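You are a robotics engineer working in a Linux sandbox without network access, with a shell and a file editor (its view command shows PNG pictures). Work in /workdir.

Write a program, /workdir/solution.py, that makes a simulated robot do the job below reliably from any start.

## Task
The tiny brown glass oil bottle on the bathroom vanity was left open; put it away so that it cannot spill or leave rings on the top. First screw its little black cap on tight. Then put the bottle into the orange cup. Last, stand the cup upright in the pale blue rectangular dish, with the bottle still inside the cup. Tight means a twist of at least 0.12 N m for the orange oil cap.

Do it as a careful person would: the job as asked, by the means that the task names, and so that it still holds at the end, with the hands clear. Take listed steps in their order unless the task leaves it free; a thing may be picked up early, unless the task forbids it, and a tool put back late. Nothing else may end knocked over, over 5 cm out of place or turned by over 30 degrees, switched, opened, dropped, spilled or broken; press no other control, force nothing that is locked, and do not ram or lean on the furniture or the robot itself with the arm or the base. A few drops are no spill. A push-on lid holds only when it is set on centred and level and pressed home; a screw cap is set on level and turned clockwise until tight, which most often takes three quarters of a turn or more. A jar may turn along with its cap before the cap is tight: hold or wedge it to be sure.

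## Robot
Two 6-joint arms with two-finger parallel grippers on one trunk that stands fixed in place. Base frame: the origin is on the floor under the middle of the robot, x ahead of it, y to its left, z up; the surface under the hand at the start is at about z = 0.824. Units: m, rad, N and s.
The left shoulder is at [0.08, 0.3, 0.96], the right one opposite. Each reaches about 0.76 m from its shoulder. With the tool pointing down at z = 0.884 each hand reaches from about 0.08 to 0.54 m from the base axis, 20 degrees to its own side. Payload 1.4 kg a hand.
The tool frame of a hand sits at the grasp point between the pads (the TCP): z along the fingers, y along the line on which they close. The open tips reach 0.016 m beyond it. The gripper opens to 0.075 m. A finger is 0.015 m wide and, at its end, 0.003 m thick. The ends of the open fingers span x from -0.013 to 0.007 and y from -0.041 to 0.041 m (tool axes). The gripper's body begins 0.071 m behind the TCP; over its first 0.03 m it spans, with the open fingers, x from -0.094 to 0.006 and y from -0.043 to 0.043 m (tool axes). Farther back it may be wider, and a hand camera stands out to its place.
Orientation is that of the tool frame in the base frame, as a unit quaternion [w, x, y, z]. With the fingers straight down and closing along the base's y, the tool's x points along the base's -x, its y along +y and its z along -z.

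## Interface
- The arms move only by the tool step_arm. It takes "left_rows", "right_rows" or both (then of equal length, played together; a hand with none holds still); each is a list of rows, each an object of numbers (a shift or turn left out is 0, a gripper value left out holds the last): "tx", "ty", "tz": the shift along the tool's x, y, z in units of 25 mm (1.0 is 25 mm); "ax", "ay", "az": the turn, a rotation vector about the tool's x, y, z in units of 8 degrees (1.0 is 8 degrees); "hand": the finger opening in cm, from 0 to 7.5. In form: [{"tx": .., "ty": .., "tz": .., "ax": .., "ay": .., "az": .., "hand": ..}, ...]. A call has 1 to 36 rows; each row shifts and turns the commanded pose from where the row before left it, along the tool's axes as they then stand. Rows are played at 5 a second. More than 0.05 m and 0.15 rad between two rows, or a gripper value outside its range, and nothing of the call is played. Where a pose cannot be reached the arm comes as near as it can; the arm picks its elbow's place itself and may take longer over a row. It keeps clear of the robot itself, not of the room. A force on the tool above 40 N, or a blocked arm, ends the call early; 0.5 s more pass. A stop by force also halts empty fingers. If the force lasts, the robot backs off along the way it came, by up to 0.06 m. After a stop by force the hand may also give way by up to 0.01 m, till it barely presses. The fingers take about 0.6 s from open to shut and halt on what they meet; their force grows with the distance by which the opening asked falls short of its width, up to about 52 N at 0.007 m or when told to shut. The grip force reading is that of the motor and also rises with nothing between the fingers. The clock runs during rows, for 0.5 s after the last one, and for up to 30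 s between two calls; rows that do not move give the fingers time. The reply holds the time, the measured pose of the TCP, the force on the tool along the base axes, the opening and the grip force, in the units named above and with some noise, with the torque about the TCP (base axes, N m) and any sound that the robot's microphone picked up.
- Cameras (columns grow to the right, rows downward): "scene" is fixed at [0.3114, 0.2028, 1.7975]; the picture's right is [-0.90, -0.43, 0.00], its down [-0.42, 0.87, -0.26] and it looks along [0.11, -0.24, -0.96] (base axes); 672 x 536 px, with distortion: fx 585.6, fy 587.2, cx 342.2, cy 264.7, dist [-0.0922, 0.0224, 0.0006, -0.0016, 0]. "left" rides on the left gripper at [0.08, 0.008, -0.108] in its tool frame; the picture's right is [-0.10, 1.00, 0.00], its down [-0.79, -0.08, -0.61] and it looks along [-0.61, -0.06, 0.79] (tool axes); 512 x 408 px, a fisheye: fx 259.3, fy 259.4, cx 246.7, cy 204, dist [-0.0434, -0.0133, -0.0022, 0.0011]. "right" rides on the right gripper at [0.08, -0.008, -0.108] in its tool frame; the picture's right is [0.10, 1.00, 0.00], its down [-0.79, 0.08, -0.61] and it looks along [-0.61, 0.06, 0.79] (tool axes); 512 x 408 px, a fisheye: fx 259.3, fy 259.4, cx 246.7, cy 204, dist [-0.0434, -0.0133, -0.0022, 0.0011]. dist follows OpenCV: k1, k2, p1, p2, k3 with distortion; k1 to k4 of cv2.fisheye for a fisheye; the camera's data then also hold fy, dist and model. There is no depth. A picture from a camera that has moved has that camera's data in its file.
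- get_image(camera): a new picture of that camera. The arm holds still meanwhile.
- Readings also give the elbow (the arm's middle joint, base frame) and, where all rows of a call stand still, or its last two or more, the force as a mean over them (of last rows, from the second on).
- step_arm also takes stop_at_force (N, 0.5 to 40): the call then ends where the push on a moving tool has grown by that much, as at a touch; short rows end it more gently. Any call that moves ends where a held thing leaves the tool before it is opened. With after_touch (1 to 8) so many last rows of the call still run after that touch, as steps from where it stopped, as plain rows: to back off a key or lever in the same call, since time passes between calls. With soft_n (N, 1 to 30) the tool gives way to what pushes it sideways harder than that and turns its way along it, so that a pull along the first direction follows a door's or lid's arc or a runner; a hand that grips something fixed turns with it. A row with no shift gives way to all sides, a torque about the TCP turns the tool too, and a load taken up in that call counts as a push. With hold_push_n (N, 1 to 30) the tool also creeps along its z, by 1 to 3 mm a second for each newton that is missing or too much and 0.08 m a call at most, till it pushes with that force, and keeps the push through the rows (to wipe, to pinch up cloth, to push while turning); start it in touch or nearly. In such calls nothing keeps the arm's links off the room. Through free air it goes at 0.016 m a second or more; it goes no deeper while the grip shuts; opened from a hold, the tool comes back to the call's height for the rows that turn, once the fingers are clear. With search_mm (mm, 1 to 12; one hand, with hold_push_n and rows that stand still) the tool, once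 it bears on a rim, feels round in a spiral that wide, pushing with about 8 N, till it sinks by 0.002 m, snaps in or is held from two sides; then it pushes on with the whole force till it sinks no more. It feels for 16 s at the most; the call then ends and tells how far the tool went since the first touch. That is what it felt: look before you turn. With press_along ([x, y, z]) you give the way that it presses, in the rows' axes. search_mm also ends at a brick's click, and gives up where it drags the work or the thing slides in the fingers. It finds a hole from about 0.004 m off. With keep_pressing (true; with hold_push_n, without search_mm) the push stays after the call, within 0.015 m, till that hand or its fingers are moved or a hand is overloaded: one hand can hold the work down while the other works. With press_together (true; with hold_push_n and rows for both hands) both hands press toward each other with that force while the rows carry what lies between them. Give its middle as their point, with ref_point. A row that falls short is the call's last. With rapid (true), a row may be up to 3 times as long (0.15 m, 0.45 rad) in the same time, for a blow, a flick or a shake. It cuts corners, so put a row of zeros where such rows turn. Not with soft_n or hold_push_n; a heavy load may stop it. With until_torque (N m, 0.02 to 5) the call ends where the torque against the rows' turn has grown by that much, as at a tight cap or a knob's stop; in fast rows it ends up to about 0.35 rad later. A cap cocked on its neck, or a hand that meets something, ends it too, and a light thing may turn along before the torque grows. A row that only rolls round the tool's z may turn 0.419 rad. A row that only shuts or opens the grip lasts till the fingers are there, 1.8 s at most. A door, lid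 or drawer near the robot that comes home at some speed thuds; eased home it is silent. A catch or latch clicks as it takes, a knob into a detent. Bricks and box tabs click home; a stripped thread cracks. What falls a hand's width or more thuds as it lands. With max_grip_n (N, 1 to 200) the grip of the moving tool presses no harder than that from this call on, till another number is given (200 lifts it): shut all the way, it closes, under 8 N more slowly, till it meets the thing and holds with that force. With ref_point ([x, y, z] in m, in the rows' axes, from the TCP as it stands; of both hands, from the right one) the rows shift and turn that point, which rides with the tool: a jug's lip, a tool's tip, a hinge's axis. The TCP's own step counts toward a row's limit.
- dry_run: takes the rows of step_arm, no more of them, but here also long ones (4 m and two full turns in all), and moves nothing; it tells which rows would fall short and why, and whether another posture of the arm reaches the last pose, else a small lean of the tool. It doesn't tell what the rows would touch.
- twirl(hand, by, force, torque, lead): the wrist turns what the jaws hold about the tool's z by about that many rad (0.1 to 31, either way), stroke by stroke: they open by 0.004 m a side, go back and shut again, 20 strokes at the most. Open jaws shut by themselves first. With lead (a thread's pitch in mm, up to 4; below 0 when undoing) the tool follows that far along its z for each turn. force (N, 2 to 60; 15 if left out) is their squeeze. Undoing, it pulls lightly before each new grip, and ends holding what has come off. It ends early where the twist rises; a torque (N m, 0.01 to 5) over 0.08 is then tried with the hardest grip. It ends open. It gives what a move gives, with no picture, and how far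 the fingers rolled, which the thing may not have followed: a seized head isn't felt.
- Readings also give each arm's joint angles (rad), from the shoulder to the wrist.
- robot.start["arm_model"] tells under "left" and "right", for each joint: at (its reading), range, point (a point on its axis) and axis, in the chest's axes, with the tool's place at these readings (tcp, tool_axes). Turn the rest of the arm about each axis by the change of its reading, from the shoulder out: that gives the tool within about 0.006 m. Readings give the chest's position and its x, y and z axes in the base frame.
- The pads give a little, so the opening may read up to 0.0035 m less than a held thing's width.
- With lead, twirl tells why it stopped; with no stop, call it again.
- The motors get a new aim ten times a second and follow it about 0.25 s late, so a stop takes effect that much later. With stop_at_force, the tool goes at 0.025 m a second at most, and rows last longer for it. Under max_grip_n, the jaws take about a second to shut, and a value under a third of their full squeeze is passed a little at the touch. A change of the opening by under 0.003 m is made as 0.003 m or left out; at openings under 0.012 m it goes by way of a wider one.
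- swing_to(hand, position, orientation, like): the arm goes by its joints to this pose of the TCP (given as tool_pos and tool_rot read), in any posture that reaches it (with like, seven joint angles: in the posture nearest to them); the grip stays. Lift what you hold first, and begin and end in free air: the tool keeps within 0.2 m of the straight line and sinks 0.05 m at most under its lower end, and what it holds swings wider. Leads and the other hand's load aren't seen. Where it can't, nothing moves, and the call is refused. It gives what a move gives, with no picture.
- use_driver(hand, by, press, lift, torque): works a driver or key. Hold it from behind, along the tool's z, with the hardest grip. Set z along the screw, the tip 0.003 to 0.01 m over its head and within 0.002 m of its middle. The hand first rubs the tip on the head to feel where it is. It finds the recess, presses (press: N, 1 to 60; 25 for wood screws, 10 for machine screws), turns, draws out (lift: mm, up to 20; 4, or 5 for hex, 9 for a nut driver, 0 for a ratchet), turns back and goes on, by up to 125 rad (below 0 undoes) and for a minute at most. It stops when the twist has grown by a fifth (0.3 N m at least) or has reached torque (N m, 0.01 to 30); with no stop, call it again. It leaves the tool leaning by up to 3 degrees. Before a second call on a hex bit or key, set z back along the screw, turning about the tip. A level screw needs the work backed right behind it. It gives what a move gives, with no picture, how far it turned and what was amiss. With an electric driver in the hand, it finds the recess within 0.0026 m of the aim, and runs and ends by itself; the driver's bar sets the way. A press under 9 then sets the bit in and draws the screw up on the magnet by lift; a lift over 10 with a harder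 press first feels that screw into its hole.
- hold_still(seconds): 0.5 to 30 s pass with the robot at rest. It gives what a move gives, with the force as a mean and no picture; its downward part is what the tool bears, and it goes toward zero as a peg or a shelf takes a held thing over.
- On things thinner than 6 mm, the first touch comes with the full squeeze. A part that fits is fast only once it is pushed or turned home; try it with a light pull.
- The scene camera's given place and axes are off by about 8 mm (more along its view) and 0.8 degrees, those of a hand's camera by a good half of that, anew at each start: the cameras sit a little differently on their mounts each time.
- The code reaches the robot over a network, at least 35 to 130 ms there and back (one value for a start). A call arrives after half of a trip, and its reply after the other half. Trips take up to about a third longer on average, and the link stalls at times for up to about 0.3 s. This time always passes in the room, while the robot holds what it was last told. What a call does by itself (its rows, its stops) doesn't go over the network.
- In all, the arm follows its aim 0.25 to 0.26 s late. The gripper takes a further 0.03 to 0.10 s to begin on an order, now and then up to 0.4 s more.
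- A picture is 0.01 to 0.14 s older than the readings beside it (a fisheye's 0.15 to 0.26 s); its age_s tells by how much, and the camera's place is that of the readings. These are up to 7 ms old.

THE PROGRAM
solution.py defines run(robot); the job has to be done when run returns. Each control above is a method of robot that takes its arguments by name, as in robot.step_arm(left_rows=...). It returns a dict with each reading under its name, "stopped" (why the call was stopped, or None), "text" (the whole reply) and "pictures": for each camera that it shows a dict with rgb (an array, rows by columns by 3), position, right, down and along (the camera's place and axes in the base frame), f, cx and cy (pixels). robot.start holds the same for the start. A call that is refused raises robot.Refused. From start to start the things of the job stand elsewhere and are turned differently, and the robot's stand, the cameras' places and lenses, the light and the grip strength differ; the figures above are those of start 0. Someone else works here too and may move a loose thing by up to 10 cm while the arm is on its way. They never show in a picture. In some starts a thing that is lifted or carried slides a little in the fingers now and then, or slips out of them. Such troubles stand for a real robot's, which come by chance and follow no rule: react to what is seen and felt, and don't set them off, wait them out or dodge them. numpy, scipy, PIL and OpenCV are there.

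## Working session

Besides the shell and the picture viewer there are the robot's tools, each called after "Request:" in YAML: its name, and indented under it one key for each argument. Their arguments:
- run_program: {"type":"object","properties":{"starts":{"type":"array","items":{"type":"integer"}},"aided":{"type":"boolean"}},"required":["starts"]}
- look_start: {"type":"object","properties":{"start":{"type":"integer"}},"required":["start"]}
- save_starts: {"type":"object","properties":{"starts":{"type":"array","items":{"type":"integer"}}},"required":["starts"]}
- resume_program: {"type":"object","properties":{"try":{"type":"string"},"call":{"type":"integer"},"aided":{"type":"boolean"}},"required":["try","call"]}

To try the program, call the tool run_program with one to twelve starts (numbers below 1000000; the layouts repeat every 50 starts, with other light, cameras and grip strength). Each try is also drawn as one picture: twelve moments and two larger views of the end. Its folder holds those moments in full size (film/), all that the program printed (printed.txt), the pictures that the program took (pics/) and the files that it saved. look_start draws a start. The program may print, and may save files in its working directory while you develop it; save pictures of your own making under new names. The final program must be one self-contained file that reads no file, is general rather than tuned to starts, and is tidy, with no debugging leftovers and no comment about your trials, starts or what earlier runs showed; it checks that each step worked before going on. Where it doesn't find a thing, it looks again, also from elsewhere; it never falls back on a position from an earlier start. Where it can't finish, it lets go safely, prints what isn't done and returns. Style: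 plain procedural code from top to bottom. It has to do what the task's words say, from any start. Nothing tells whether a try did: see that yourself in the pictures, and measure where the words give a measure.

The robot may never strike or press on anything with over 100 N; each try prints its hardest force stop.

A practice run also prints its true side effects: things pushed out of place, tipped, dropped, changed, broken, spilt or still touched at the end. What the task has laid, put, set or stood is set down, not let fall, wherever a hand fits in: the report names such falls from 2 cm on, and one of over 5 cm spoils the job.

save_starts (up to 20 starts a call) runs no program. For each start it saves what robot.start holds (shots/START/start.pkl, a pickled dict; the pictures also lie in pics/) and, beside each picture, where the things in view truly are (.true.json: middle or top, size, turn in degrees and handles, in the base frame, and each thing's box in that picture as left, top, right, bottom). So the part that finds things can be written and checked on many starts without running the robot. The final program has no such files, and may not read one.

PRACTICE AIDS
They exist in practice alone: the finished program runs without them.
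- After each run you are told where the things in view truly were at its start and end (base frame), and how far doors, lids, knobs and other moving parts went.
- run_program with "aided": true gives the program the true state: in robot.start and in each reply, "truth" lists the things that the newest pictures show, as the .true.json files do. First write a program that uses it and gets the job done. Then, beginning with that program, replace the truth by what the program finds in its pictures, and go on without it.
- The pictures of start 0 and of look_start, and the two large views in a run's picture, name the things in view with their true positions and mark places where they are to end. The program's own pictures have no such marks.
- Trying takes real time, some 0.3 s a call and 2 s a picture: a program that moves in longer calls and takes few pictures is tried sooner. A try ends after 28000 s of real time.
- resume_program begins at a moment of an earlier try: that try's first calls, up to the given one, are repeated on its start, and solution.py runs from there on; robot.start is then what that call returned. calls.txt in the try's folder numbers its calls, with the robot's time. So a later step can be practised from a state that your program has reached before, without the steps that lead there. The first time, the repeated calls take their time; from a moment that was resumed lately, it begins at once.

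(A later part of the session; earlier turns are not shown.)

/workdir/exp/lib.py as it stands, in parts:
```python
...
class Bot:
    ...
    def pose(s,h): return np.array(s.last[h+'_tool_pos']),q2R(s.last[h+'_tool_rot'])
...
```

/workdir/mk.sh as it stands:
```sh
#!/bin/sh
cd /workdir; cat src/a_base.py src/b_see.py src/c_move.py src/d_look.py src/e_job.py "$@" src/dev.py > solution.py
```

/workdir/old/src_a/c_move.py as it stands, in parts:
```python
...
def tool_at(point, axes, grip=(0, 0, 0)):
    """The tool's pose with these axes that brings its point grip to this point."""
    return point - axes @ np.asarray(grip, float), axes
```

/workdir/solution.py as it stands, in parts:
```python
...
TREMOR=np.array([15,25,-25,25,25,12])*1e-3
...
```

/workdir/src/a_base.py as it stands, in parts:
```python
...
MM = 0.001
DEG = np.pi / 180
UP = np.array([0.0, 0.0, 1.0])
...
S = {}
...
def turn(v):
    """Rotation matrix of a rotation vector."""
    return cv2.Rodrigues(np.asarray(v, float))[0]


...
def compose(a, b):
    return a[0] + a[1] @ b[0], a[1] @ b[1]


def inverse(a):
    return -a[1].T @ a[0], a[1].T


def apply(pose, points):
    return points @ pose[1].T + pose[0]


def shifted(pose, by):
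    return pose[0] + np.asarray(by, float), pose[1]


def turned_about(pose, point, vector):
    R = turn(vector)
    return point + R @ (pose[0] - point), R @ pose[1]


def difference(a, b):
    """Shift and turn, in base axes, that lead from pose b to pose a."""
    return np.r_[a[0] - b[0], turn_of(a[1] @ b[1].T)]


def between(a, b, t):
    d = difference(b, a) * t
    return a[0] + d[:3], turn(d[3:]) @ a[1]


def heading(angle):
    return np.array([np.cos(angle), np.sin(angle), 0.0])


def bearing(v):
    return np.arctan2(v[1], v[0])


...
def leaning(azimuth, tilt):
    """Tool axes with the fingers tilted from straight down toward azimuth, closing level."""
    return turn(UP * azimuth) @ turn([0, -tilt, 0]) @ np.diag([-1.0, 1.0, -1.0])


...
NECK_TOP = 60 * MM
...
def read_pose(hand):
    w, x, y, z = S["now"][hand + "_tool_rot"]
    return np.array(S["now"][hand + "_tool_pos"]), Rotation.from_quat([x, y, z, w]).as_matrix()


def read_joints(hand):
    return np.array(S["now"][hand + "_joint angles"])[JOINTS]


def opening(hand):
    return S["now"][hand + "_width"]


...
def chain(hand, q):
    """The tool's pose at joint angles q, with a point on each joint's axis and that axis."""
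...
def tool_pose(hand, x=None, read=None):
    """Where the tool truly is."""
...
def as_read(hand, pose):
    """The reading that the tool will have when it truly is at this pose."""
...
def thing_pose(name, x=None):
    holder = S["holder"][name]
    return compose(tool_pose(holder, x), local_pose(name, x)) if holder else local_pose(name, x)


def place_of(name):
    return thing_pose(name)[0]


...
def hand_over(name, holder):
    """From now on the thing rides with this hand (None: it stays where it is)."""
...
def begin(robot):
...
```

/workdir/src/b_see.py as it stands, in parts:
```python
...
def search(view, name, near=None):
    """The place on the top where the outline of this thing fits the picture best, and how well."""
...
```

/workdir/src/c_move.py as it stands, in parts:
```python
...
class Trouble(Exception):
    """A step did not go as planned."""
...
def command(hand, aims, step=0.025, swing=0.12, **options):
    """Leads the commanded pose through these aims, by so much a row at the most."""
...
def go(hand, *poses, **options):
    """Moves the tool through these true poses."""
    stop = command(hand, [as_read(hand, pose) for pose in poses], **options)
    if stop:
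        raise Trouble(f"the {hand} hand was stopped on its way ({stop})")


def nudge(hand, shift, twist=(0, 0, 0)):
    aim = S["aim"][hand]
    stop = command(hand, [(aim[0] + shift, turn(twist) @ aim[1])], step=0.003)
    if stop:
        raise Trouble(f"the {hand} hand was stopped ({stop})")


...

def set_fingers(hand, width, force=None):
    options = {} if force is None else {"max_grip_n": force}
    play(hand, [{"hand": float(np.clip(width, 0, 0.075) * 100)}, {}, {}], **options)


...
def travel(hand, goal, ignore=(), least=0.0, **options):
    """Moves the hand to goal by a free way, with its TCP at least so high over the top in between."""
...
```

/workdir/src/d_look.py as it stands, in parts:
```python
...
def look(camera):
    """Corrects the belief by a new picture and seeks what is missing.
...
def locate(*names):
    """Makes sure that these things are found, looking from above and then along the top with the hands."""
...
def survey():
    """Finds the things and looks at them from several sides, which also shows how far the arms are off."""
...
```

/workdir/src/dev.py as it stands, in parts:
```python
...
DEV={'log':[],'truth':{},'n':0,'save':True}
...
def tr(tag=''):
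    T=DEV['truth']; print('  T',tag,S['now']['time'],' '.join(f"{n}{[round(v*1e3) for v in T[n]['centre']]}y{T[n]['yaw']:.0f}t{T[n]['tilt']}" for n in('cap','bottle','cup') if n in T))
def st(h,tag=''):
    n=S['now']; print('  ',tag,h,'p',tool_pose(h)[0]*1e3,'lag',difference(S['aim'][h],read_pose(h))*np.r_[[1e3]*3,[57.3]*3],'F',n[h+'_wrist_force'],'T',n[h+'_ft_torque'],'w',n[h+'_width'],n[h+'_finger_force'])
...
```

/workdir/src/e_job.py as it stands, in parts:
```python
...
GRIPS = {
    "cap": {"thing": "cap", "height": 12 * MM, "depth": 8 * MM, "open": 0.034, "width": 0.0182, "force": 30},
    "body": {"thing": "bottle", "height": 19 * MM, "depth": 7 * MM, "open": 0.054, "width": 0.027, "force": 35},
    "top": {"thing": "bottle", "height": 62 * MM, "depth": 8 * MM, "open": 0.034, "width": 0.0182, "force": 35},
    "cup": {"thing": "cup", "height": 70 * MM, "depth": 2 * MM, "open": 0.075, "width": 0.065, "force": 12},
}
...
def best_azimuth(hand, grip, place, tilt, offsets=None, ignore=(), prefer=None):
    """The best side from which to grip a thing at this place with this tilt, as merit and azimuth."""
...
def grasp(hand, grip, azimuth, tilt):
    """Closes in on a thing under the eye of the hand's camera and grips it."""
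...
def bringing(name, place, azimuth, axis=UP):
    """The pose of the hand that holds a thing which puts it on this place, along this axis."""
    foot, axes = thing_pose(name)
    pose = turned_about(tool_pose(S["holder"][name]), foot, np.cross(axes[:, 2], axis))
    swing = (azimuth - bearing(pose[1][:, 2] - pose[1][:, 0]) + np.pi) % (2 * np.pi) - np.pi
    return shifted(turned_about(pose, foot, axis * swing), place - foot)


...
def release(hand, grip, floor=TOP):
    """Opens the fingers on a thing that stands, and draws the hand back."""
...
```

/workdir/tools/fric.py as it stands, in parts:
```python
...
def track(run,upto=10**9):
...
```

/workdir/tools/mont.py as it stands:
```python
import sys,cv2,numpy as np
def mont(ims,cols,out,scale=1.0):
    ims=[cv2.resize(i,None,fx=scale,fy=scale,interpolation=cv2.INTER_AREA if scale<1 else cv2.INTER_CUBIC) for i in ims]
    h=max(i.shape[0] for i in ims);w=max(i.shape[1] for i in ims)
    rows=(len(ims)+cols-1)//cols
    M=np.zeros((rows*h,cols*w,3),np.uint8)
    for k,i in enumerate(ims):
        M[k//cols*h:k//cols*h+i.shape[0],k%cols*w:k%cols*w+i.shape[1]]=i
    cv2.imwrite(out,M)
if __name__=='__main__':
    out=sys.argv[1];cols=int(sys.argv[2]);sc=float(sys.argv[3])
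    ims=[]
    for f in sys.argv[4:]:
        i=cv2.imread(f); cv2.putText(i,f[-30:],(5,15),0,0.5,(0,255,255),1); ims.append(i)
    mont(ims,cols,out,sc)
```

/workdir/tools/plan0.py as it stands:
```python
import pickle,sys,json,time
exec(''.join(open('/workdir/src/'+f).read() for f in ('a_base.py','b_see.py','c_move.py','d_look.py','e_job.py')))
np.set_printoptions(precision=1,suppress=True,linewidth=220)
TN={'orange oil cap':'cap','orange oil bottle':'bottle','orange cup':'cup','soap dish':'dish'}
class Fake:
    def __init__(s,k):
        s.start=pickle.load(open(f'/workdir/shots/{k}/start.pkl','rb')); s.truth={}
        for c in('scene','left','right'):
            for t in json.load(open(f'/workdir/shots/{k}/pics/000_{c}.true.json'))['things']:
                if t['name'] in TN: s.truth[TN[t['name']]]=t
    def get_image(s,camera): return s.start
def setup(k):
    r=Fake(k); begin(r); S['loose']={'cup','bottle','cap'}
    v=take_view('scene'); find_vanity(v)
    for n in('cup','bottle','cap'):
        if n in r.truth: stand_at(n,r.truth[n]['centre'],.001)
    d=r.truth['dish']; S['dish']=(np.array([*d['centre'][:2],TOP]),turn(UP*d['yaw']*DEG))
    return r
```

```bash
cd /workdir
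python - <<'E'
s=open('src/c_move.py').read()
old=s[s.index('def nudge(hand'):s.index('def set_fingers')]
new='''TREMOR = np.array([18, 30, -30, 30, 30, 15]) * 1e-3


def ease(hand, shift, twist=0 * UP, detour=()):
    """Shifts and turns the command with a fading tremor, which frees the joints from their friction."""
    tool, points, axes = chain(hand, read_joints(hand))
    tremor = np.vstack([np.cross(axes, tool[0] - points).T, axes.T]) @ TREMOR
    start, aims, n = S["aim"][hand], [], len(detour) + 12
    for i, aside in enumerate(list(detour) + [0 * UP] * 12):
        d = np.r_[shift, twist] * min(1, (i + 1) / 4) + tremor * min(1, (n - 1 - i) / 12) * (-1) ** i
        aims.append((start[0] + d[:3] + aside, turn(d[3:]) @ start[1]))
    stop = command(hand, aims, step=0.05, swing=0.15)
    S["stance"][hand]["side"] = np.zeros(6)
    if stop:
        raise Trouble(f"the {hand} hand was stopped ({stop})")


def settle(hand, pose, within=1.2 * MM, tries=4):
    """Eases the tool on until it truly is at this pose."""
    for i in range(tries):
        error = difference(pose, tool_pose(hand))
        if np.linalg.norm(error[:3]) < within and np.linalg.norm(error[3:]) < 1 * DEG:
            break
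        if S["stance"][hand]["side"].any():
            S["stance"][hand]["side"] = np.zeros(6)
            error = difference(as_read(hand, pose), S["aim"][hand])
        else:
            error *= 0.8
        ease(hand, error[:3], error[3:])


'''
open('src/c_move.py','w').write(s.replace(old,new))
s=open('src/e_job.py').read()
s=s.replace('"height": 12 * MM, "depth": 8 * MM','"height": 14 * MM, "depth": 8 * MM')
open('src/e_job.py','w').write(s)
E
cat > exp/x4.py <<'E'
def rel(tag=''):
    r=compose(inverse(thing_pose('bottle')),thing_pose('cap')); T=DEV['truth']
    print('  ',tag,'rel',(r[0]*1e3).round(1),'tilt',(r[1][:2,2]/DEG).round(1),'TRUE',(np.array(T['cap']['centre'])-T['bottle']['centre'])*1e3+[0,0,21.5],T['cap']['tilt'],T['bottle']['tilt'],S['now']['left_wrist_force'])
def yaw(tag=''):
    T=DEV['truth']; n=S['now']; print('  ',tag,'az %.1f'%(bearing(tool_pose('left')[1][:,2]-tool_pose('left')[1][:,0])/DEG),'cap',T['cap']['yaw'],T['cap']['centre'],T['cap']['tilt'],'bot',T['bottle']['yaw'],T['bottle']['centre'],T['bottle']['tilt'],'F',n['left_wrist_force'],'T',n['left_ft_torque'][2],n['right_ft_torque'][2],'w',n['left_width'])
def over_neck():
    return place_of('cap')-apply(thing_pose('bottle'),UP*NECK_TOP)
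def run(robot):
    begin(robot); S['loose']={'cup','bottle','cap'}
    survey(); locate('cap'); print(S['vanity'][0], apply(inverse(S['vanity']),place_of('bottle')))
    G=GRIPS['body']; az=0
    grasp('right',G,az*DEG,85*DEG); look('right'); st('right'); tr()
    C=GRIPS['cap']; h='left'
    for tilt in np.arange(25,60,5)*DEG:
        m,a=best_azimuth(h,C,place_of('cap'),tilt,[UP*.125,UP*.05])
        if m>.005: break
    grasp(h,C,a,tilt); st(h); tr()
    go(h,shifted(tool_pose(h),UP*.025),step=.008); look(h)
    a=(az-92)*DEG
    neck=lambda up,off=0*UP:bringing('cap',apply(thing_pose('bottle'),UP*(NECK_TOP+up))+off,a,thing_pose('bottle')[1][:,2])
    travel(h,neck(.03),least=.12); look(h); look('right'); rel()
    go(h,neck(.012),step=.005); settle(h,neck(.008)); look(h); look('right'); rel()
    for off in ((2,2),(-2,2),(-2,-2),(2,-2),(0,0)):
        print('OFFSET',off); off=np.array([*off,0])*MM
        settle(h,neck(.003,off),.0008); rel('hover')
        ease(h,-UP*(over_neck()[2]+.0035)); rel('down')
        for r in (0,1.2,2.4,3.6,4.6):
            if over_neck()[2]<-.002: break
            ease(h,(off-over_neck())*[.8,.8,0],detour=[heading(t)*r*MM for t in np.linspace(0,2.2*np.pi,24)] if r else ()); rel(r)
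        ease(h,-UP*.004); rel('push')
        if off.any(): ease(h,UP*.014)
    if over_neck()[2]>-.004: return
    a0=(az-45)*DEG; limit=[.15,.15,.15,.25,.35,.5,.7,1.0]
    for k in range(22):
        p0=tool_pose(h); c=thing_pose('cap') if k==0 else thing_pose('bottle'); off=S['aim'][h][0]-read_pose(h)[0]
        stop=command(h,[shifted(as_read(h,turned_about(p0,c[0],-c[1][:,2]*d*DEG)),-UP*.003) for d in ((15,30,45,60) if k else (10,20))],swing=.05,until_torque=limit[0]); yaw(f'stroke {k} {limit[0]} {bool(stop)}')
        set_fingers(h,.03); yaw('open')
        if k==0: hand_over('cap','right')
        g=lambda a:tool_at(apply(thing_pose('bottle'),UP*.064),leaning(a,20*DEG),.008)
        if stop: limit.pop(0)
        if not limit: break
        go(h,*([g(a0-55*DEG)] if k==0 else []),between(tool_pose(h),g(a0),.5),g(a0)); settle(h,g(a0)); set_fingers(h,0,40)
        if opening(h)<.015: return
    go(h,shifted(tool_pose(h),UP*.03),step=.008); look(h); look('right'); rel()
    release('right',G); look('right'); tr()
E
./mk.sh exp/x4.py
```

```text
(no output)
```

Request:
run_program:
  starts: [12]
  aided: true

```text
start 12: the program ran to its end; ended at 763 s after 270 calls; force stops 0; side effects: orange oil/cap is still touched; picture: runs/015_start12/film.png
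truly, at the start (base frame, m): orange oil bottle middle [0.388, -0.002, 0.858], turned 43.0 degrees; orange cup middle [0.503, 0.081, 0.872], turned -47.0 degrees; soap dish middle [0.45, -0.136, 0.839], turned 46.0 degrees; curling iron middle [0.508, -0.355, 0.843], turned -45.0 degrees; hair dryer cord middle [0.432, -0.401, 0.927]; coil hair tie middle [0.401, -0.394, 0.974], turned 35.0 degrees; curling iron clamp middle [0.542, -0.389, 0.861], turned to -0.0 degrees (shut 0.0, open 20.0); curling iron cord middle [0.525, -0.306, 0.719]; water spray trigger middle [0.607, -0.275, 0.96], turned to -0.0 degrees (shut 0.0, open 22.0); fuchsia lipstick middle [0.378, -0.449, 0.995], turned -45.0 degrees; glass ring dish middle [0.453, -0.445, 0.985], turned -45.0 degrees; water spray bottle middle [0.636, -0.291, 0.917], turned -120.0 degrees; fuchsia lipstick cap middle [0.378, -0.449, 1.02], turned -45.0 degrees; orange oil cap middle [0.643, 0.205, 0.837], turned -45.0 degrees; coil hair tie middle [0.393, -0.495, 0.974], turned -5.0 degrees; toilet flush lever middle [0.439, -0.482, 0.728], turned to -0.0 degrees (shut 0.0, open 32.0)
truly, at the end (base frame, m): orange oil bottle middle [0.384, -0.009, 0.882], turned 17.0 degrees; orange cup middle [0.503, 0.081, 0.872], turned -47.0 degrees; soap dish middle [0.45, -0.136, 0.839], turned 46.0 degrees; orange oil cap middle [0.383, -0.008, 0.91], turned -149.0 degrees; curling iron switch middle [0.465, -0.312, 0.866], slid to 0.0 (shut 0.0, open 0.012); water spray trigger middle [0.607, -0.275, 0.96], turned to -0.0 degrees (shut 0.0, open 22.0); curling iron middle [0.508, -0.355, 0.843], turned -45.0 degrees; curling iron cord middle [0.525, -0.306, 0.719]; water spray bottle middle [0.636, -0.291,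 0.917], turned -120.0 degrees; coil hair tie middle [0.401, -0.394, 0.974], turned 35.0 degrees; sink stopper middle [0.704, -0.022, 0.711], slid to 0.0 (shut 0.0, open 0.006); hair dryer cord middle [0.432, -0.401, 0.927]; curling iron clamp middle [0.542, -0.389, 0.861], turned to -0.0 degrees (shut 0.0, open 20.0); beard wash bottle middle [0.716, -0.26, 0.899], turned -155.0 degrees; beard wash pump middle [0.713, -0.253, 0.997], slid to -0.0 (shut 0.0, open 0.014); cold sink handle middle [0.776, -0.162, 0.888], turned to 0.0 degrees (shut 0.0, open 70.0)
truly, parts that move: curling iron clamp turns from 0 (shut) to 20 (open) degrees: -0 at the start, -0 to -0 on the way, -0 at the end; water spray trigger turns from 0 (shut) to 22 (open) degrees: -0 at the start, -0 to -0 on the way, -0 at the end; toilet flush lever turns from 0 (shut) to 32 (open) degrees: -0 at the start, -0 to -0 on the way, -0 at the end; curling iron switch slides from 0 (shut) to 12 (open) mm: 0 at the start, 0 to 0 on the way, 0 at the end; black claw clip jaw turns from 0 (shut) to 45 (open) degrees: -0 at the start, -0 to -0 on the way, -0 at the end; hair dryer switch slides from 0 (shut) to 18 (open) mm: 0 at the start, 0 to 0 on the way, 0 at the end; sink stopper slides from 0 (shut) to 6 (open) mm: 0 at the start, 0 to 0 on the way, 0 at the end; beard wash pump slides from 0 (shut) to 14 (open) mm: -0 at the start, -0 to -0 on the way, -0 at the end
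cap -150.0 [0.387, -0.015, 0.888] 5 bot 16.0 [0.389, -0.017, 0.86] 5 F [-5.8, 2.1, -0.4] T 0.38 -0.36 w 0.0178
   open az -104.7 cap -149.0 [0.387, -0.015, 0.888] 5 bot 16.0 [0.389, -0.017, 0.86] 5 F [-2.8, 2.3, -1.4] T 0.08 -0.1 w 0.0297
   stroke 16 1.0 False az -102.4 cap -151.0 [0.387, -0.014, 0.888] 5 bot 17.0 [0.389, -0.016, 0.86] 5 F [-5.0, 1.6, 0.9] T 0.6 -0.52 w 0.0182
   open az -104.7 cap -149.0 [0.387, -0.014, 0.888] 5 bot 17.0 [0.389, -0.016, 0.86] 5 F [-1.9, 1.5, -1.4] T 0.06 -0.05 w 0.03
   stroke 17 1.0 False az -102.3 cap -151.0 [0.387, -0.015, 0.888] 5 bot 16.0 [0.389, -0.017, 0.86] 5 F [3.5, -5.8, 1.7] T 0.58 -0.48 w 0.0182
   open az -104.2 cap -149.0 [0.387, -0.014, 0.888] 5 bot 17.0 [0.389, -0.016, 0.86] 5 F [0.8, -2.7, 0.2] T 0.08 -0.03 w 0.03
   stroke 18 1.0 False az -102.7 cap -150.0 [0.387, -0.015, 0.888] 5 bot 17.0 [0.389, -0.016, 0.86] 5 F [-6.0, 1.7, 0.1] T 0.45 -0.42 w 0.0182
   open az -104.8 cap -149.0 [0.387, -0.014, 0.888] 5 bot 17.0 [0.389, -0.016, 0.86] 5 F [-2.8, 2.2, -0.9] T 0.04 -0.07 w 0.03
   stroke 19 1.0 False az -102.6 cap -150.0 [0.387, -0.013, 0.888] 5 bot 17.0 [0.389, -0.015, 0.86] 5 F [-3.3, 1.0, 0.6] T 0.54 -0.4 w 0.0182
   open az -104.3 cap -148.0 [0.387, -0.013, 0.888] 5 bot 17.0 [0.389, -0.014, 0.86] 5 F [0.1, -0.1, -0.3] T 0.05 -0.04 w 0.03
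   stroke 20 1.0 False az -103.0 cap -149.0 [0.387, -0.014, 0.888] 5 bot 17.0 [0.389, -0.015, 0.86] 5 F [-7.4, 4.1, -0.3] T 0.34 -0.33 w 0.0178
   open az -104.2 cap -148.0 [0.387, -0.014, 0.888] 5 bot 17.0 [0.389, -0.015, 0.86] 5 F [0.0, 0.7, 0.1] T 0.04 -0.08 w 0.0297
   stroke 21 1.0 False az -102.8 cap -150.0 [0.387, -0.014, 0.888] 5 bot 17.0 [0.389, -0.015, 0.86] 5 F [-2.8, 0.8, 0.2] T 0.36 -0.31 w 0.0178
   open az -104.4 cap -148.0 [0.387, -0.012, 0.888] 5 bot 17.0 [0.389, -0.014, 0.86] 5 F [-3.3, 2.9, -1.4] T 0.07 -0.04 w 0.0297
 pic23 left fingers:0.77/0.86 cup:0.94/1.00 cap:1.00/0.21 | cap[-3.1 -1.5  1.5]t3/5 bottle[-4.3 -2.3 -2.8]t2/5 cup[-4.2 -1.5 -0.4]t0/0 0.2s
 pic24 right fingers:0.67/0.63 cup:0.98/0.57 | cap[-4.5 -0.8  2.7]t3/5 bottle[-5.5 -0.9 -1.3]t2/5 cup[-4.3 -1.7 -0.4]t0/0 0.2s
    rel [-0.9  0.5 53.5] tilt [-1.4 -0.4] TRUE [-3.   0.  49.5] 5 5 [-2.5, 1.7, -8.3]
 pic25 right fingers:0.86/0.84 cup:0.95/1.00 bottle:0.21/1.00! | cap[-0.9 -7.6 45.6]t4/4 bottle[  2.4   2.5 -23.5]t0/4 cup[-4.2 -1.6 -0.4]t0/0 0.3s
   search right bottle [ 427.63 -108.97  829.  ] 0.59
  T  762.4 cap[383, -8, 910]y-149t4 bottle[384, -9, 882]y17t4 cup[503, 81, 872]y-47t0
```

```bash
cd /workdir; d=$(ls -d runs/*|tail -1); grep -E 'OFFSET| rel ' $d/printed.txt | sed -E 's/tilt \[[^]]*\] //; s/\[[-0-9., ]*\]$//; s/ +/ /g' | awk '/OFFSET/{printf "\n%s",$0;next}{printf " |%s",$0}' | sed 's/ rel / /g; s/TRUE/T/g' | cut -c1-400; echo; grep -E 'stroke|heard' $d/printed.txt | cut -c1-200 | head -14
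```

```text
 | [ 3.8 3.3 89.6] T [ 2. 3. 86.5] 1 0  | [ 0.3 1. 68.3] T [-1. 1. 66.5] 1 0 
OFFSET (2, 2) | hover [ 0.8 1.7 63.6] T [-1. 1. 62.5] 1 0  | down [ 2.4 1.2 58.1] T [ 1. 0. 56.5] 1 0  | 0 [ 0.9 1.4 57.7] T [-1. 0. 55.5] 1 1  | push [ 1.5 1.4 54.6] T [ 0. 1. 52.5] 1 1 
OFFSET (-2, 2) | hover [-1.3 0.1 65.7] T [-2. -2. 64.5] 2 1  | down [-0.8 -0.4 60.2] T [-1. -2. 58.5] 2 0  | 0 [-0.8 2.8 58.7] T [-1. 0. 56.5] 2 0  | 1.2 [-2. 2.9 55.3] T [-2. 0. 53.5] 3 4  | push [-2.5 2.2 55.1] T [-2. 0. 53.5] 4 4 
OFFSET (-2, -2) | hover [-0.5 -2.7 64.2] T [-1. -5. 62.5] 3 4  | down [ 1.3 -4.6 62.4] T [ 1. -6. 59.5] 3 3  | 0 [-0.7 -1.4 61.7] T [-1. -2. 59.5] 3 3  | 1.2 [-2.9 -0.6 61.3] T [-3. -1. 59.5] 3 3  | 2.4 [-1.6 -3. 61.6] T [-2. -4. 59.5] 3 3  | 3.6 [-1.1 1.2 55.9] T [-1. -1. 52.5] 3 4  | push [-2. 0.5 55.5] T [-2. 0. 53.5] 3 3 
OFFSET (2, -2) | hover [ 2.5 -1.1 64.8] T [ 2. -2. 61.5] 3 4  | down [ 4.6 -2.2 61.9] T [ 4. -3. 59.5] 3 3  | 0 [ 3.6 -4.4 62.1] T [ 4. -4. 59.5] 4 3  | 1.2 [ 0.1 0.6 61.8] T [ 0. 0. 59.5] 3 3  | 2.4 [ 3.5 -2.3 62. ] T [ 4. -3. 59.5] 3 3  | 3.6 [ 3.3 -2.4 61.7] T [ 3. -3. 59.5] 3 3  | 4.6 [ 0.8 -2. 61.3] T [ 1. -3. 59.5] 2 3  | push [ 1.7 -3.2 61. ] T [ 2. -3. 59.5] 2 3 
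OFFSET (0, 0) | hover [ 0.7 0.5 64.5] T [ 1. 0. 62.5] 1 3  | down [ 2.7 -2.4 61.1] T [ 3. -1. 59.5] 1 3  | 0 [ 0.4 -1. 61.1] T [ 1. 0. 59.5] 2 3  | 1.2 [ 1.2 -0. 61.1] T [ 2. 1. 59.5] 2 3  | 2.4 [ 1.1 -0.7 61. ] T [ 2. 0. 59.5] 2 3  | 3.6 [-0.3 0.3 61.1] T [ 0. 1. 59.5] 2 3  | 4.6 [-1.5 -0.3 55.7] T [-1. 0. 53.5] 2 3  | push [-0.8 0.2 55.3] T [-1. 0. 53.5] 2 2  | [-0.9 0.5 53.5] T [-3. 0. 49.5] 5 

   stroke 0 0.15 False az -112.0 cap -149.0 [0.386, -0.002, 0.89] 3 bot 38.0 [0.387, -0.002, 0.859] 3 F [-7.3, 3.3, -0.3] T 0.1 -0.03 w 0.0178
   stroke 1 0.15 False az -104.9 cap 151.0 [0.386, -0.002, 0.89] 2 bot 37.0 [0.387, -0.002, 0.859] 3 F [0.8, -1.4, 1.6] T 0.12 -0.07 w 0.0178
   stroke 2 0.15 False az -104.8 cap 91.0 [0.386, -0.002, 0.889] 2 bot 37.0 [0.387, -0.002, 0.859] 3 F [-5.6, 3.8, 0.2] T 0.06 -0.06 w 0.0178
   stroke 3 0.15 False az -104.6 cap 31.0 [0.386, -0.002, 0.889] 2 bot 37.0 [0.387, -0.002, 0.859] 3 F [-6.4, 3.7, -0.5] T 0.11 -0.05 w 0.0182
   stroke 4 0.15 False az -104.7 cap -29.0 [0.386, -0.002, 0.888] 2 bot 37.0 [0.387, -0.002, 0.859] 3 F [-6.3, 4.1, 0.1] T 0.08 -0.01 w 0.0178
   stroke 5 0.15 False az -104.9 cap -89.0 [0.386, -0.002, 0.888] 2 bot 37.0 [0.387, -0.002, 0.859] 3 F [-7.5, 5.2, -0.3] T 0.13 0.0 w 0.0178
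   stroke 6 0.15 True az -76.3 cap -120.0 [0.386, -0.003, 0.888] 3 bot 37.0 [0.387, -0.003, 0.859] 3 F [0.7, -1.4, 0.2] T 0.03 -0.05 w 0.0182
   stroke 7 0.15 True az -47.8 cap -123.0 [0.386, -0.003, 0.888] 3 bot 37.0 [0.387, -0.003, 0.859] 3 F [0.7, 0.1, 0.4] T -0.03 0.0 w 0.0178
   stroke 8 0.15 True az -46.4 cap -124.0 [0.386, -0.003, 0.888] 3 bot 37.0 [0.387, -0.003, 0.859] 3 F [0.4, -0.9, 1.0] T -0.17 0.14 w 0.0175
   stroke 9 0.25 True az -50.1 cap -129.0 [0.386, -0.004, 0.888] 3 bot 36.0 [0.388, -0.005, 0.859] 3 F [-0.6, -0.5, -0.5] T 0.14 -0.14 w 0.0178
   stroke 10 0.35 True az -48.0 cap -131.0 [0.386, -0.005, 0.888] 3 bot 34.0 [0.387, -0.006, 0.859] 3 F [1.0, -1.7, 0.5] T 0.05 -0.06 w 0.0178
   stroke 11 0.5 True az -61.0 cap -146.0 [0.388, -0.008, 0.888] 4 bot 20.0 [0.389, -0.01, 0.86] 4 F [-0.8, -0.6, 0.9] T 0.18 -0.16 w 0.0182
   stroke 12 0.7 True az -56.8 cap -148.0 [0.387, -0.012, 0.888] 5 bot 18.0 [0.389, -0.014, 0.86] 5 F [0.4, -0.9, 0.4] T 0.11 -0.11 w 0.0182
   stroke 13 1.0 False az -103.5 cap -150.0 [0.387, -0.015, 0.888] 5 bot 17.0 [0.389, -0.017, 0.86] 5 F [-5.6, 2.6, -0.2] T 0.37 -0.31 w 0.0182
```

```bash
cd /workdir
grep -c heard runs/015_start12/printed.txt; cat > /tmp/t.py <<'E'
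import sys; sys.argv=['x']; __name__='m'
exec(open('/workdir/tools/fric.py').read())
for run,hi in (('015_start12',150),('014_start12',200)):
    o=[d for d in track(run,hi) if d['h']=='left' and d['n']>=12 and d['i']>54 and d['p'][2]>.9115]
    L=np.array([d['lag'] for d in o])*1e3; print(run,len(o),'joint lag mean',L.mean(0),'sd',L.std(0))
    C=[]
    for d in o:
        tool,pts,ax=chain('left',d['q']); C.append(np.cross(ax,tool[0]-pts).T@d['lag']*1e3)
    C=np.array(C); print('  cart',C.mean(0),C.std(0)); print(np.c_[[d['i'] for d in o],C,L][:12].round(1))
E
python /tmp/t.py; python tools/mont.py /tmp/m.png 3 0.6 runs/015_start12/o023.jpg runs/015_start12/o024.jpg runs/015_start12/o025.jpg
```

```text
0
015_start12 41 joint lag mean [-3.9  2.4 -5.7  4.8 -2.5  0.8] sd [2.2 3.4 4.9 4.5 2.9 1.9]
  cart [1.2 0.7 0.6] [1.3 1.6 2.5]
[[ 56.   -2.2  -1.1  -0.5   3.   -0.7   3.4   1.   -5.8  -4.4]
 [ 60.    1.5  -1.1   3.1  -0.7  -0.5  -9.4   3.3  -2.2   3. ]
 [ 61.    1.   -1.1   1.6   0.4   0.7  -5.8  -0.2  -0.7   2.8]
 [ 64.    1.5  -1.    2.5  -0.3   1.8 -11.8   6.7  -0.8   1.3]
 [ 65.    0.9  -1.    2.9  -0.7  -0.7  -8.7   5.3  -4.3  -0.3]
 [ 66.    2.   -1.9   3.1  -0.7   1.2 -10.7   0.4  -4.2   5.3]
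 [ 67.    2.   -1.4   3.3  -1.1  -0.1  -9.8   1.   -3.    3.1]
 [ 72.    2.3  -1.9   3.5  -0.6   4.  -17.3   7.2  -3.    1.1]
 [ 73.    2.1  -0.5   2.3  -4.2   4.1 -13.2   7.5  -6.5   0.8]
 [ 74.    2.4  -1.    1.4  -2.5   6.7 -13.7   5.2  -3.8  -1. ]
 [ 75.    1.9   0.9   1.2  -5.5   1.7  -6.4   3.7  -3.3   3. ]
 [ 76.    1.5   1.9  -1.1  -5.8   3.3  -1.2   1.2  -0.5   2.4]]
014_start12 99 joint lag mean [  0.4 -19.   22.9 -10.2  -0.1   0.2] sd [ 1.5 10.1 16.1  7.4  2.   3. ]
  cart [-3.   1.7  1.5] [2.1 1.6 1.6]
[[55.   0.6 -0.9  4.   0.3 -4.2 -8.1  6.6 -1.6 -0.8]
 [56.   0.8 -2.1  1.5  3.6  1.2 -6.6 -1.9  2.9  6.7]
 [57.   0.9 -0.2 -0.2 -1.5  4.  -4.5  0.9 -1.6  2.9]
 [59.   1.5 -0.8  4.  -0.7 -5.4 -5.6  0.  -0.3  2.7]
 [60.   1.2 -1.4  1.8  0.7  1.  -6.9 -0.1 -1.   2.6]
 [61.   0.8 -0.1  2.1 -0.7 -3.4 -2.3 -0.3  1.2  5.1]
 [62.  -0.4 -0.6  2.2  1.9 -6.   1.1 -1.   0.7  1.7]
 [63.   0.5 -0.7  2.8  0.1 -1.5 -8.2  7.1 -1.5 -0.9]
 [65.   0.8 -0.9  1.9  0.7 -2.5 -2.2 -2.4 -0.   1.9]
 [66.  -0.1 -0.6  2.3  0.9 -5.3  0.3 -1.1 -1.2  1.5]
 [67.   1.  -0.8  2.6  0.2 -0.7 -8.7  5.8  0.  -0.7]
 [68.  -1.3 -0.4  0.9  2.2 -5.2  4.5 -1.7 -0.1  2.5]]
```

View /tmp/m.png

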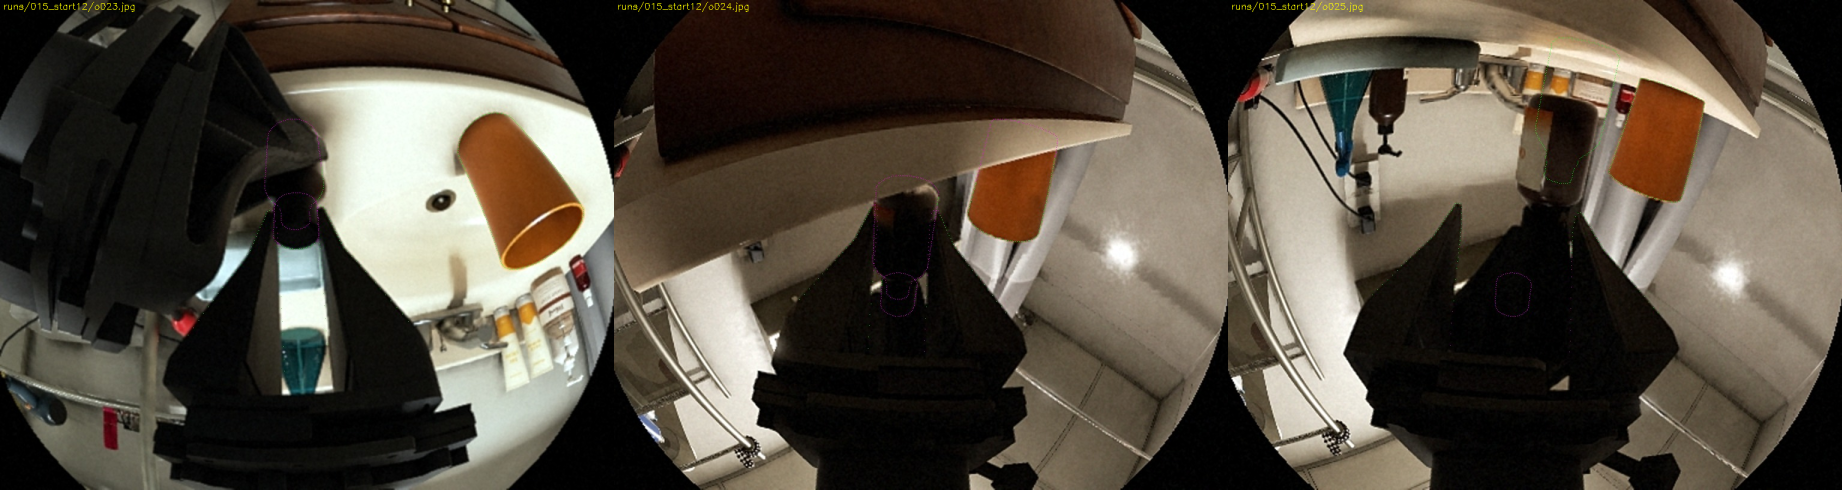

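```bash
cd /workdir; cat > /tmp/t.py <<'E'
exec(open('/workdir/tools/plan0.py').read())
log=pickle.load(open('/workdir/runs/014_start12/log.pkl','rb'))
class R: start=log[0][2]
begin(R)
def run(f,mode):
    S['now']=R.start; aim=read_pose('left'); out=[]
    for i,(n,k,r) in enumerate(log):
        if n!='step_arm' or 'left_rows' not in k: continue
        S['now']=r
        for row in k['left_rows']:
            p,Q=aim; t=f(np.array([row.get(a,0) for a in('tx','ty','tz')]))*.025; w=f(np.array([row.get(a,0) for a in('ax','ay','az')]))*8*DEG
            aim=(p+Q@turn(w*mode)@t,Q@turn(w))
        if read_pose('left')[0][2]>.9125 and i>54: out.append(np.r_[i,difference(aim,read_pose('left'))*1e3])
    return np.array(out)
for name,f,m in (('exact',lambda v:v,0),('r2',lambda v:v.round(2),0),('r3',lambda v:v.round(3),0),('r1',lambda v:v.round(1),0),('half',lambda v:v,.5)):
    o=run(f,m); print(name,o[:,1:].std(0))
print(run(lambda v:v,0)[::5])
E
python /tmp/t.py
```

```text
exact [2.2 1.6 1.5 2.6 3.4 2.4]
r2 [ 0.9  2.4  3.9 10.8 34.5 32.8]
r3 [2.3 1.4 1.4 3.  4.1 2.2]
r1 [ 39.7  40.   17.9 553.2 242.2  82.1]
half [23.2 50.  11.3  2.6  3.4  2.4]
[[ 55.    0.6  -0.9   4.   -4.5  -4.4  -1.6]
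 [ 62.   -0.4  -0.6   2.2  -2.6  -4.2  -0.3]
 [ 71.    0.1  -0.4   3.3  -4.9  -6.8  -2.4]
 [ 78.   -0.8   0.4   2.6  -2.9  -4.4   2.9]
 [ 90.   -1.9   0.3   2.    0.9  -2.    1.9]
 [ 97.   -2.2   1.    2.   -4.1  -1.7   0.8]
 [106.   -3.6   1.6  -1.1   1.6   2.6  -0.1]
 [112.   -2.6   2.6   1.9  -2.8  -3.7  -0.1]
 [120.   -1.8   2.2   1.5  -4.7  -6.   -1.4]
 [129.   -3.5   3.2  -1.8   0.4  -0.7   4.2]
 [135.   -3.7   2.9   1.2  -1.3  -3.4  -0.9]
 [142.   -4.2   1.7   0.4  -1.5  -6.2  -2.5]
 [152.   -4.    2.1   0.3  -4.4  -9.5  -3.1]
 [158.   -3.7   2.7   1.6  -2.5  -5.3  -0.9]
 [166.   -5.1   3.7  -0.   -1.8  -6.2   0.6]
 [175.   -5.6   3.8  -0.8   0.3  -2.5  -3.4]
 [181.   -5.6   3.5   1.2  -5.3  -6.2  -2.9]
 [190.   -6.9   2.9   1.7  -4.4  -9.7  -2.5]
 [198.   -6.6   4.1   1.1  -4.   -7.6   0.4]]
```

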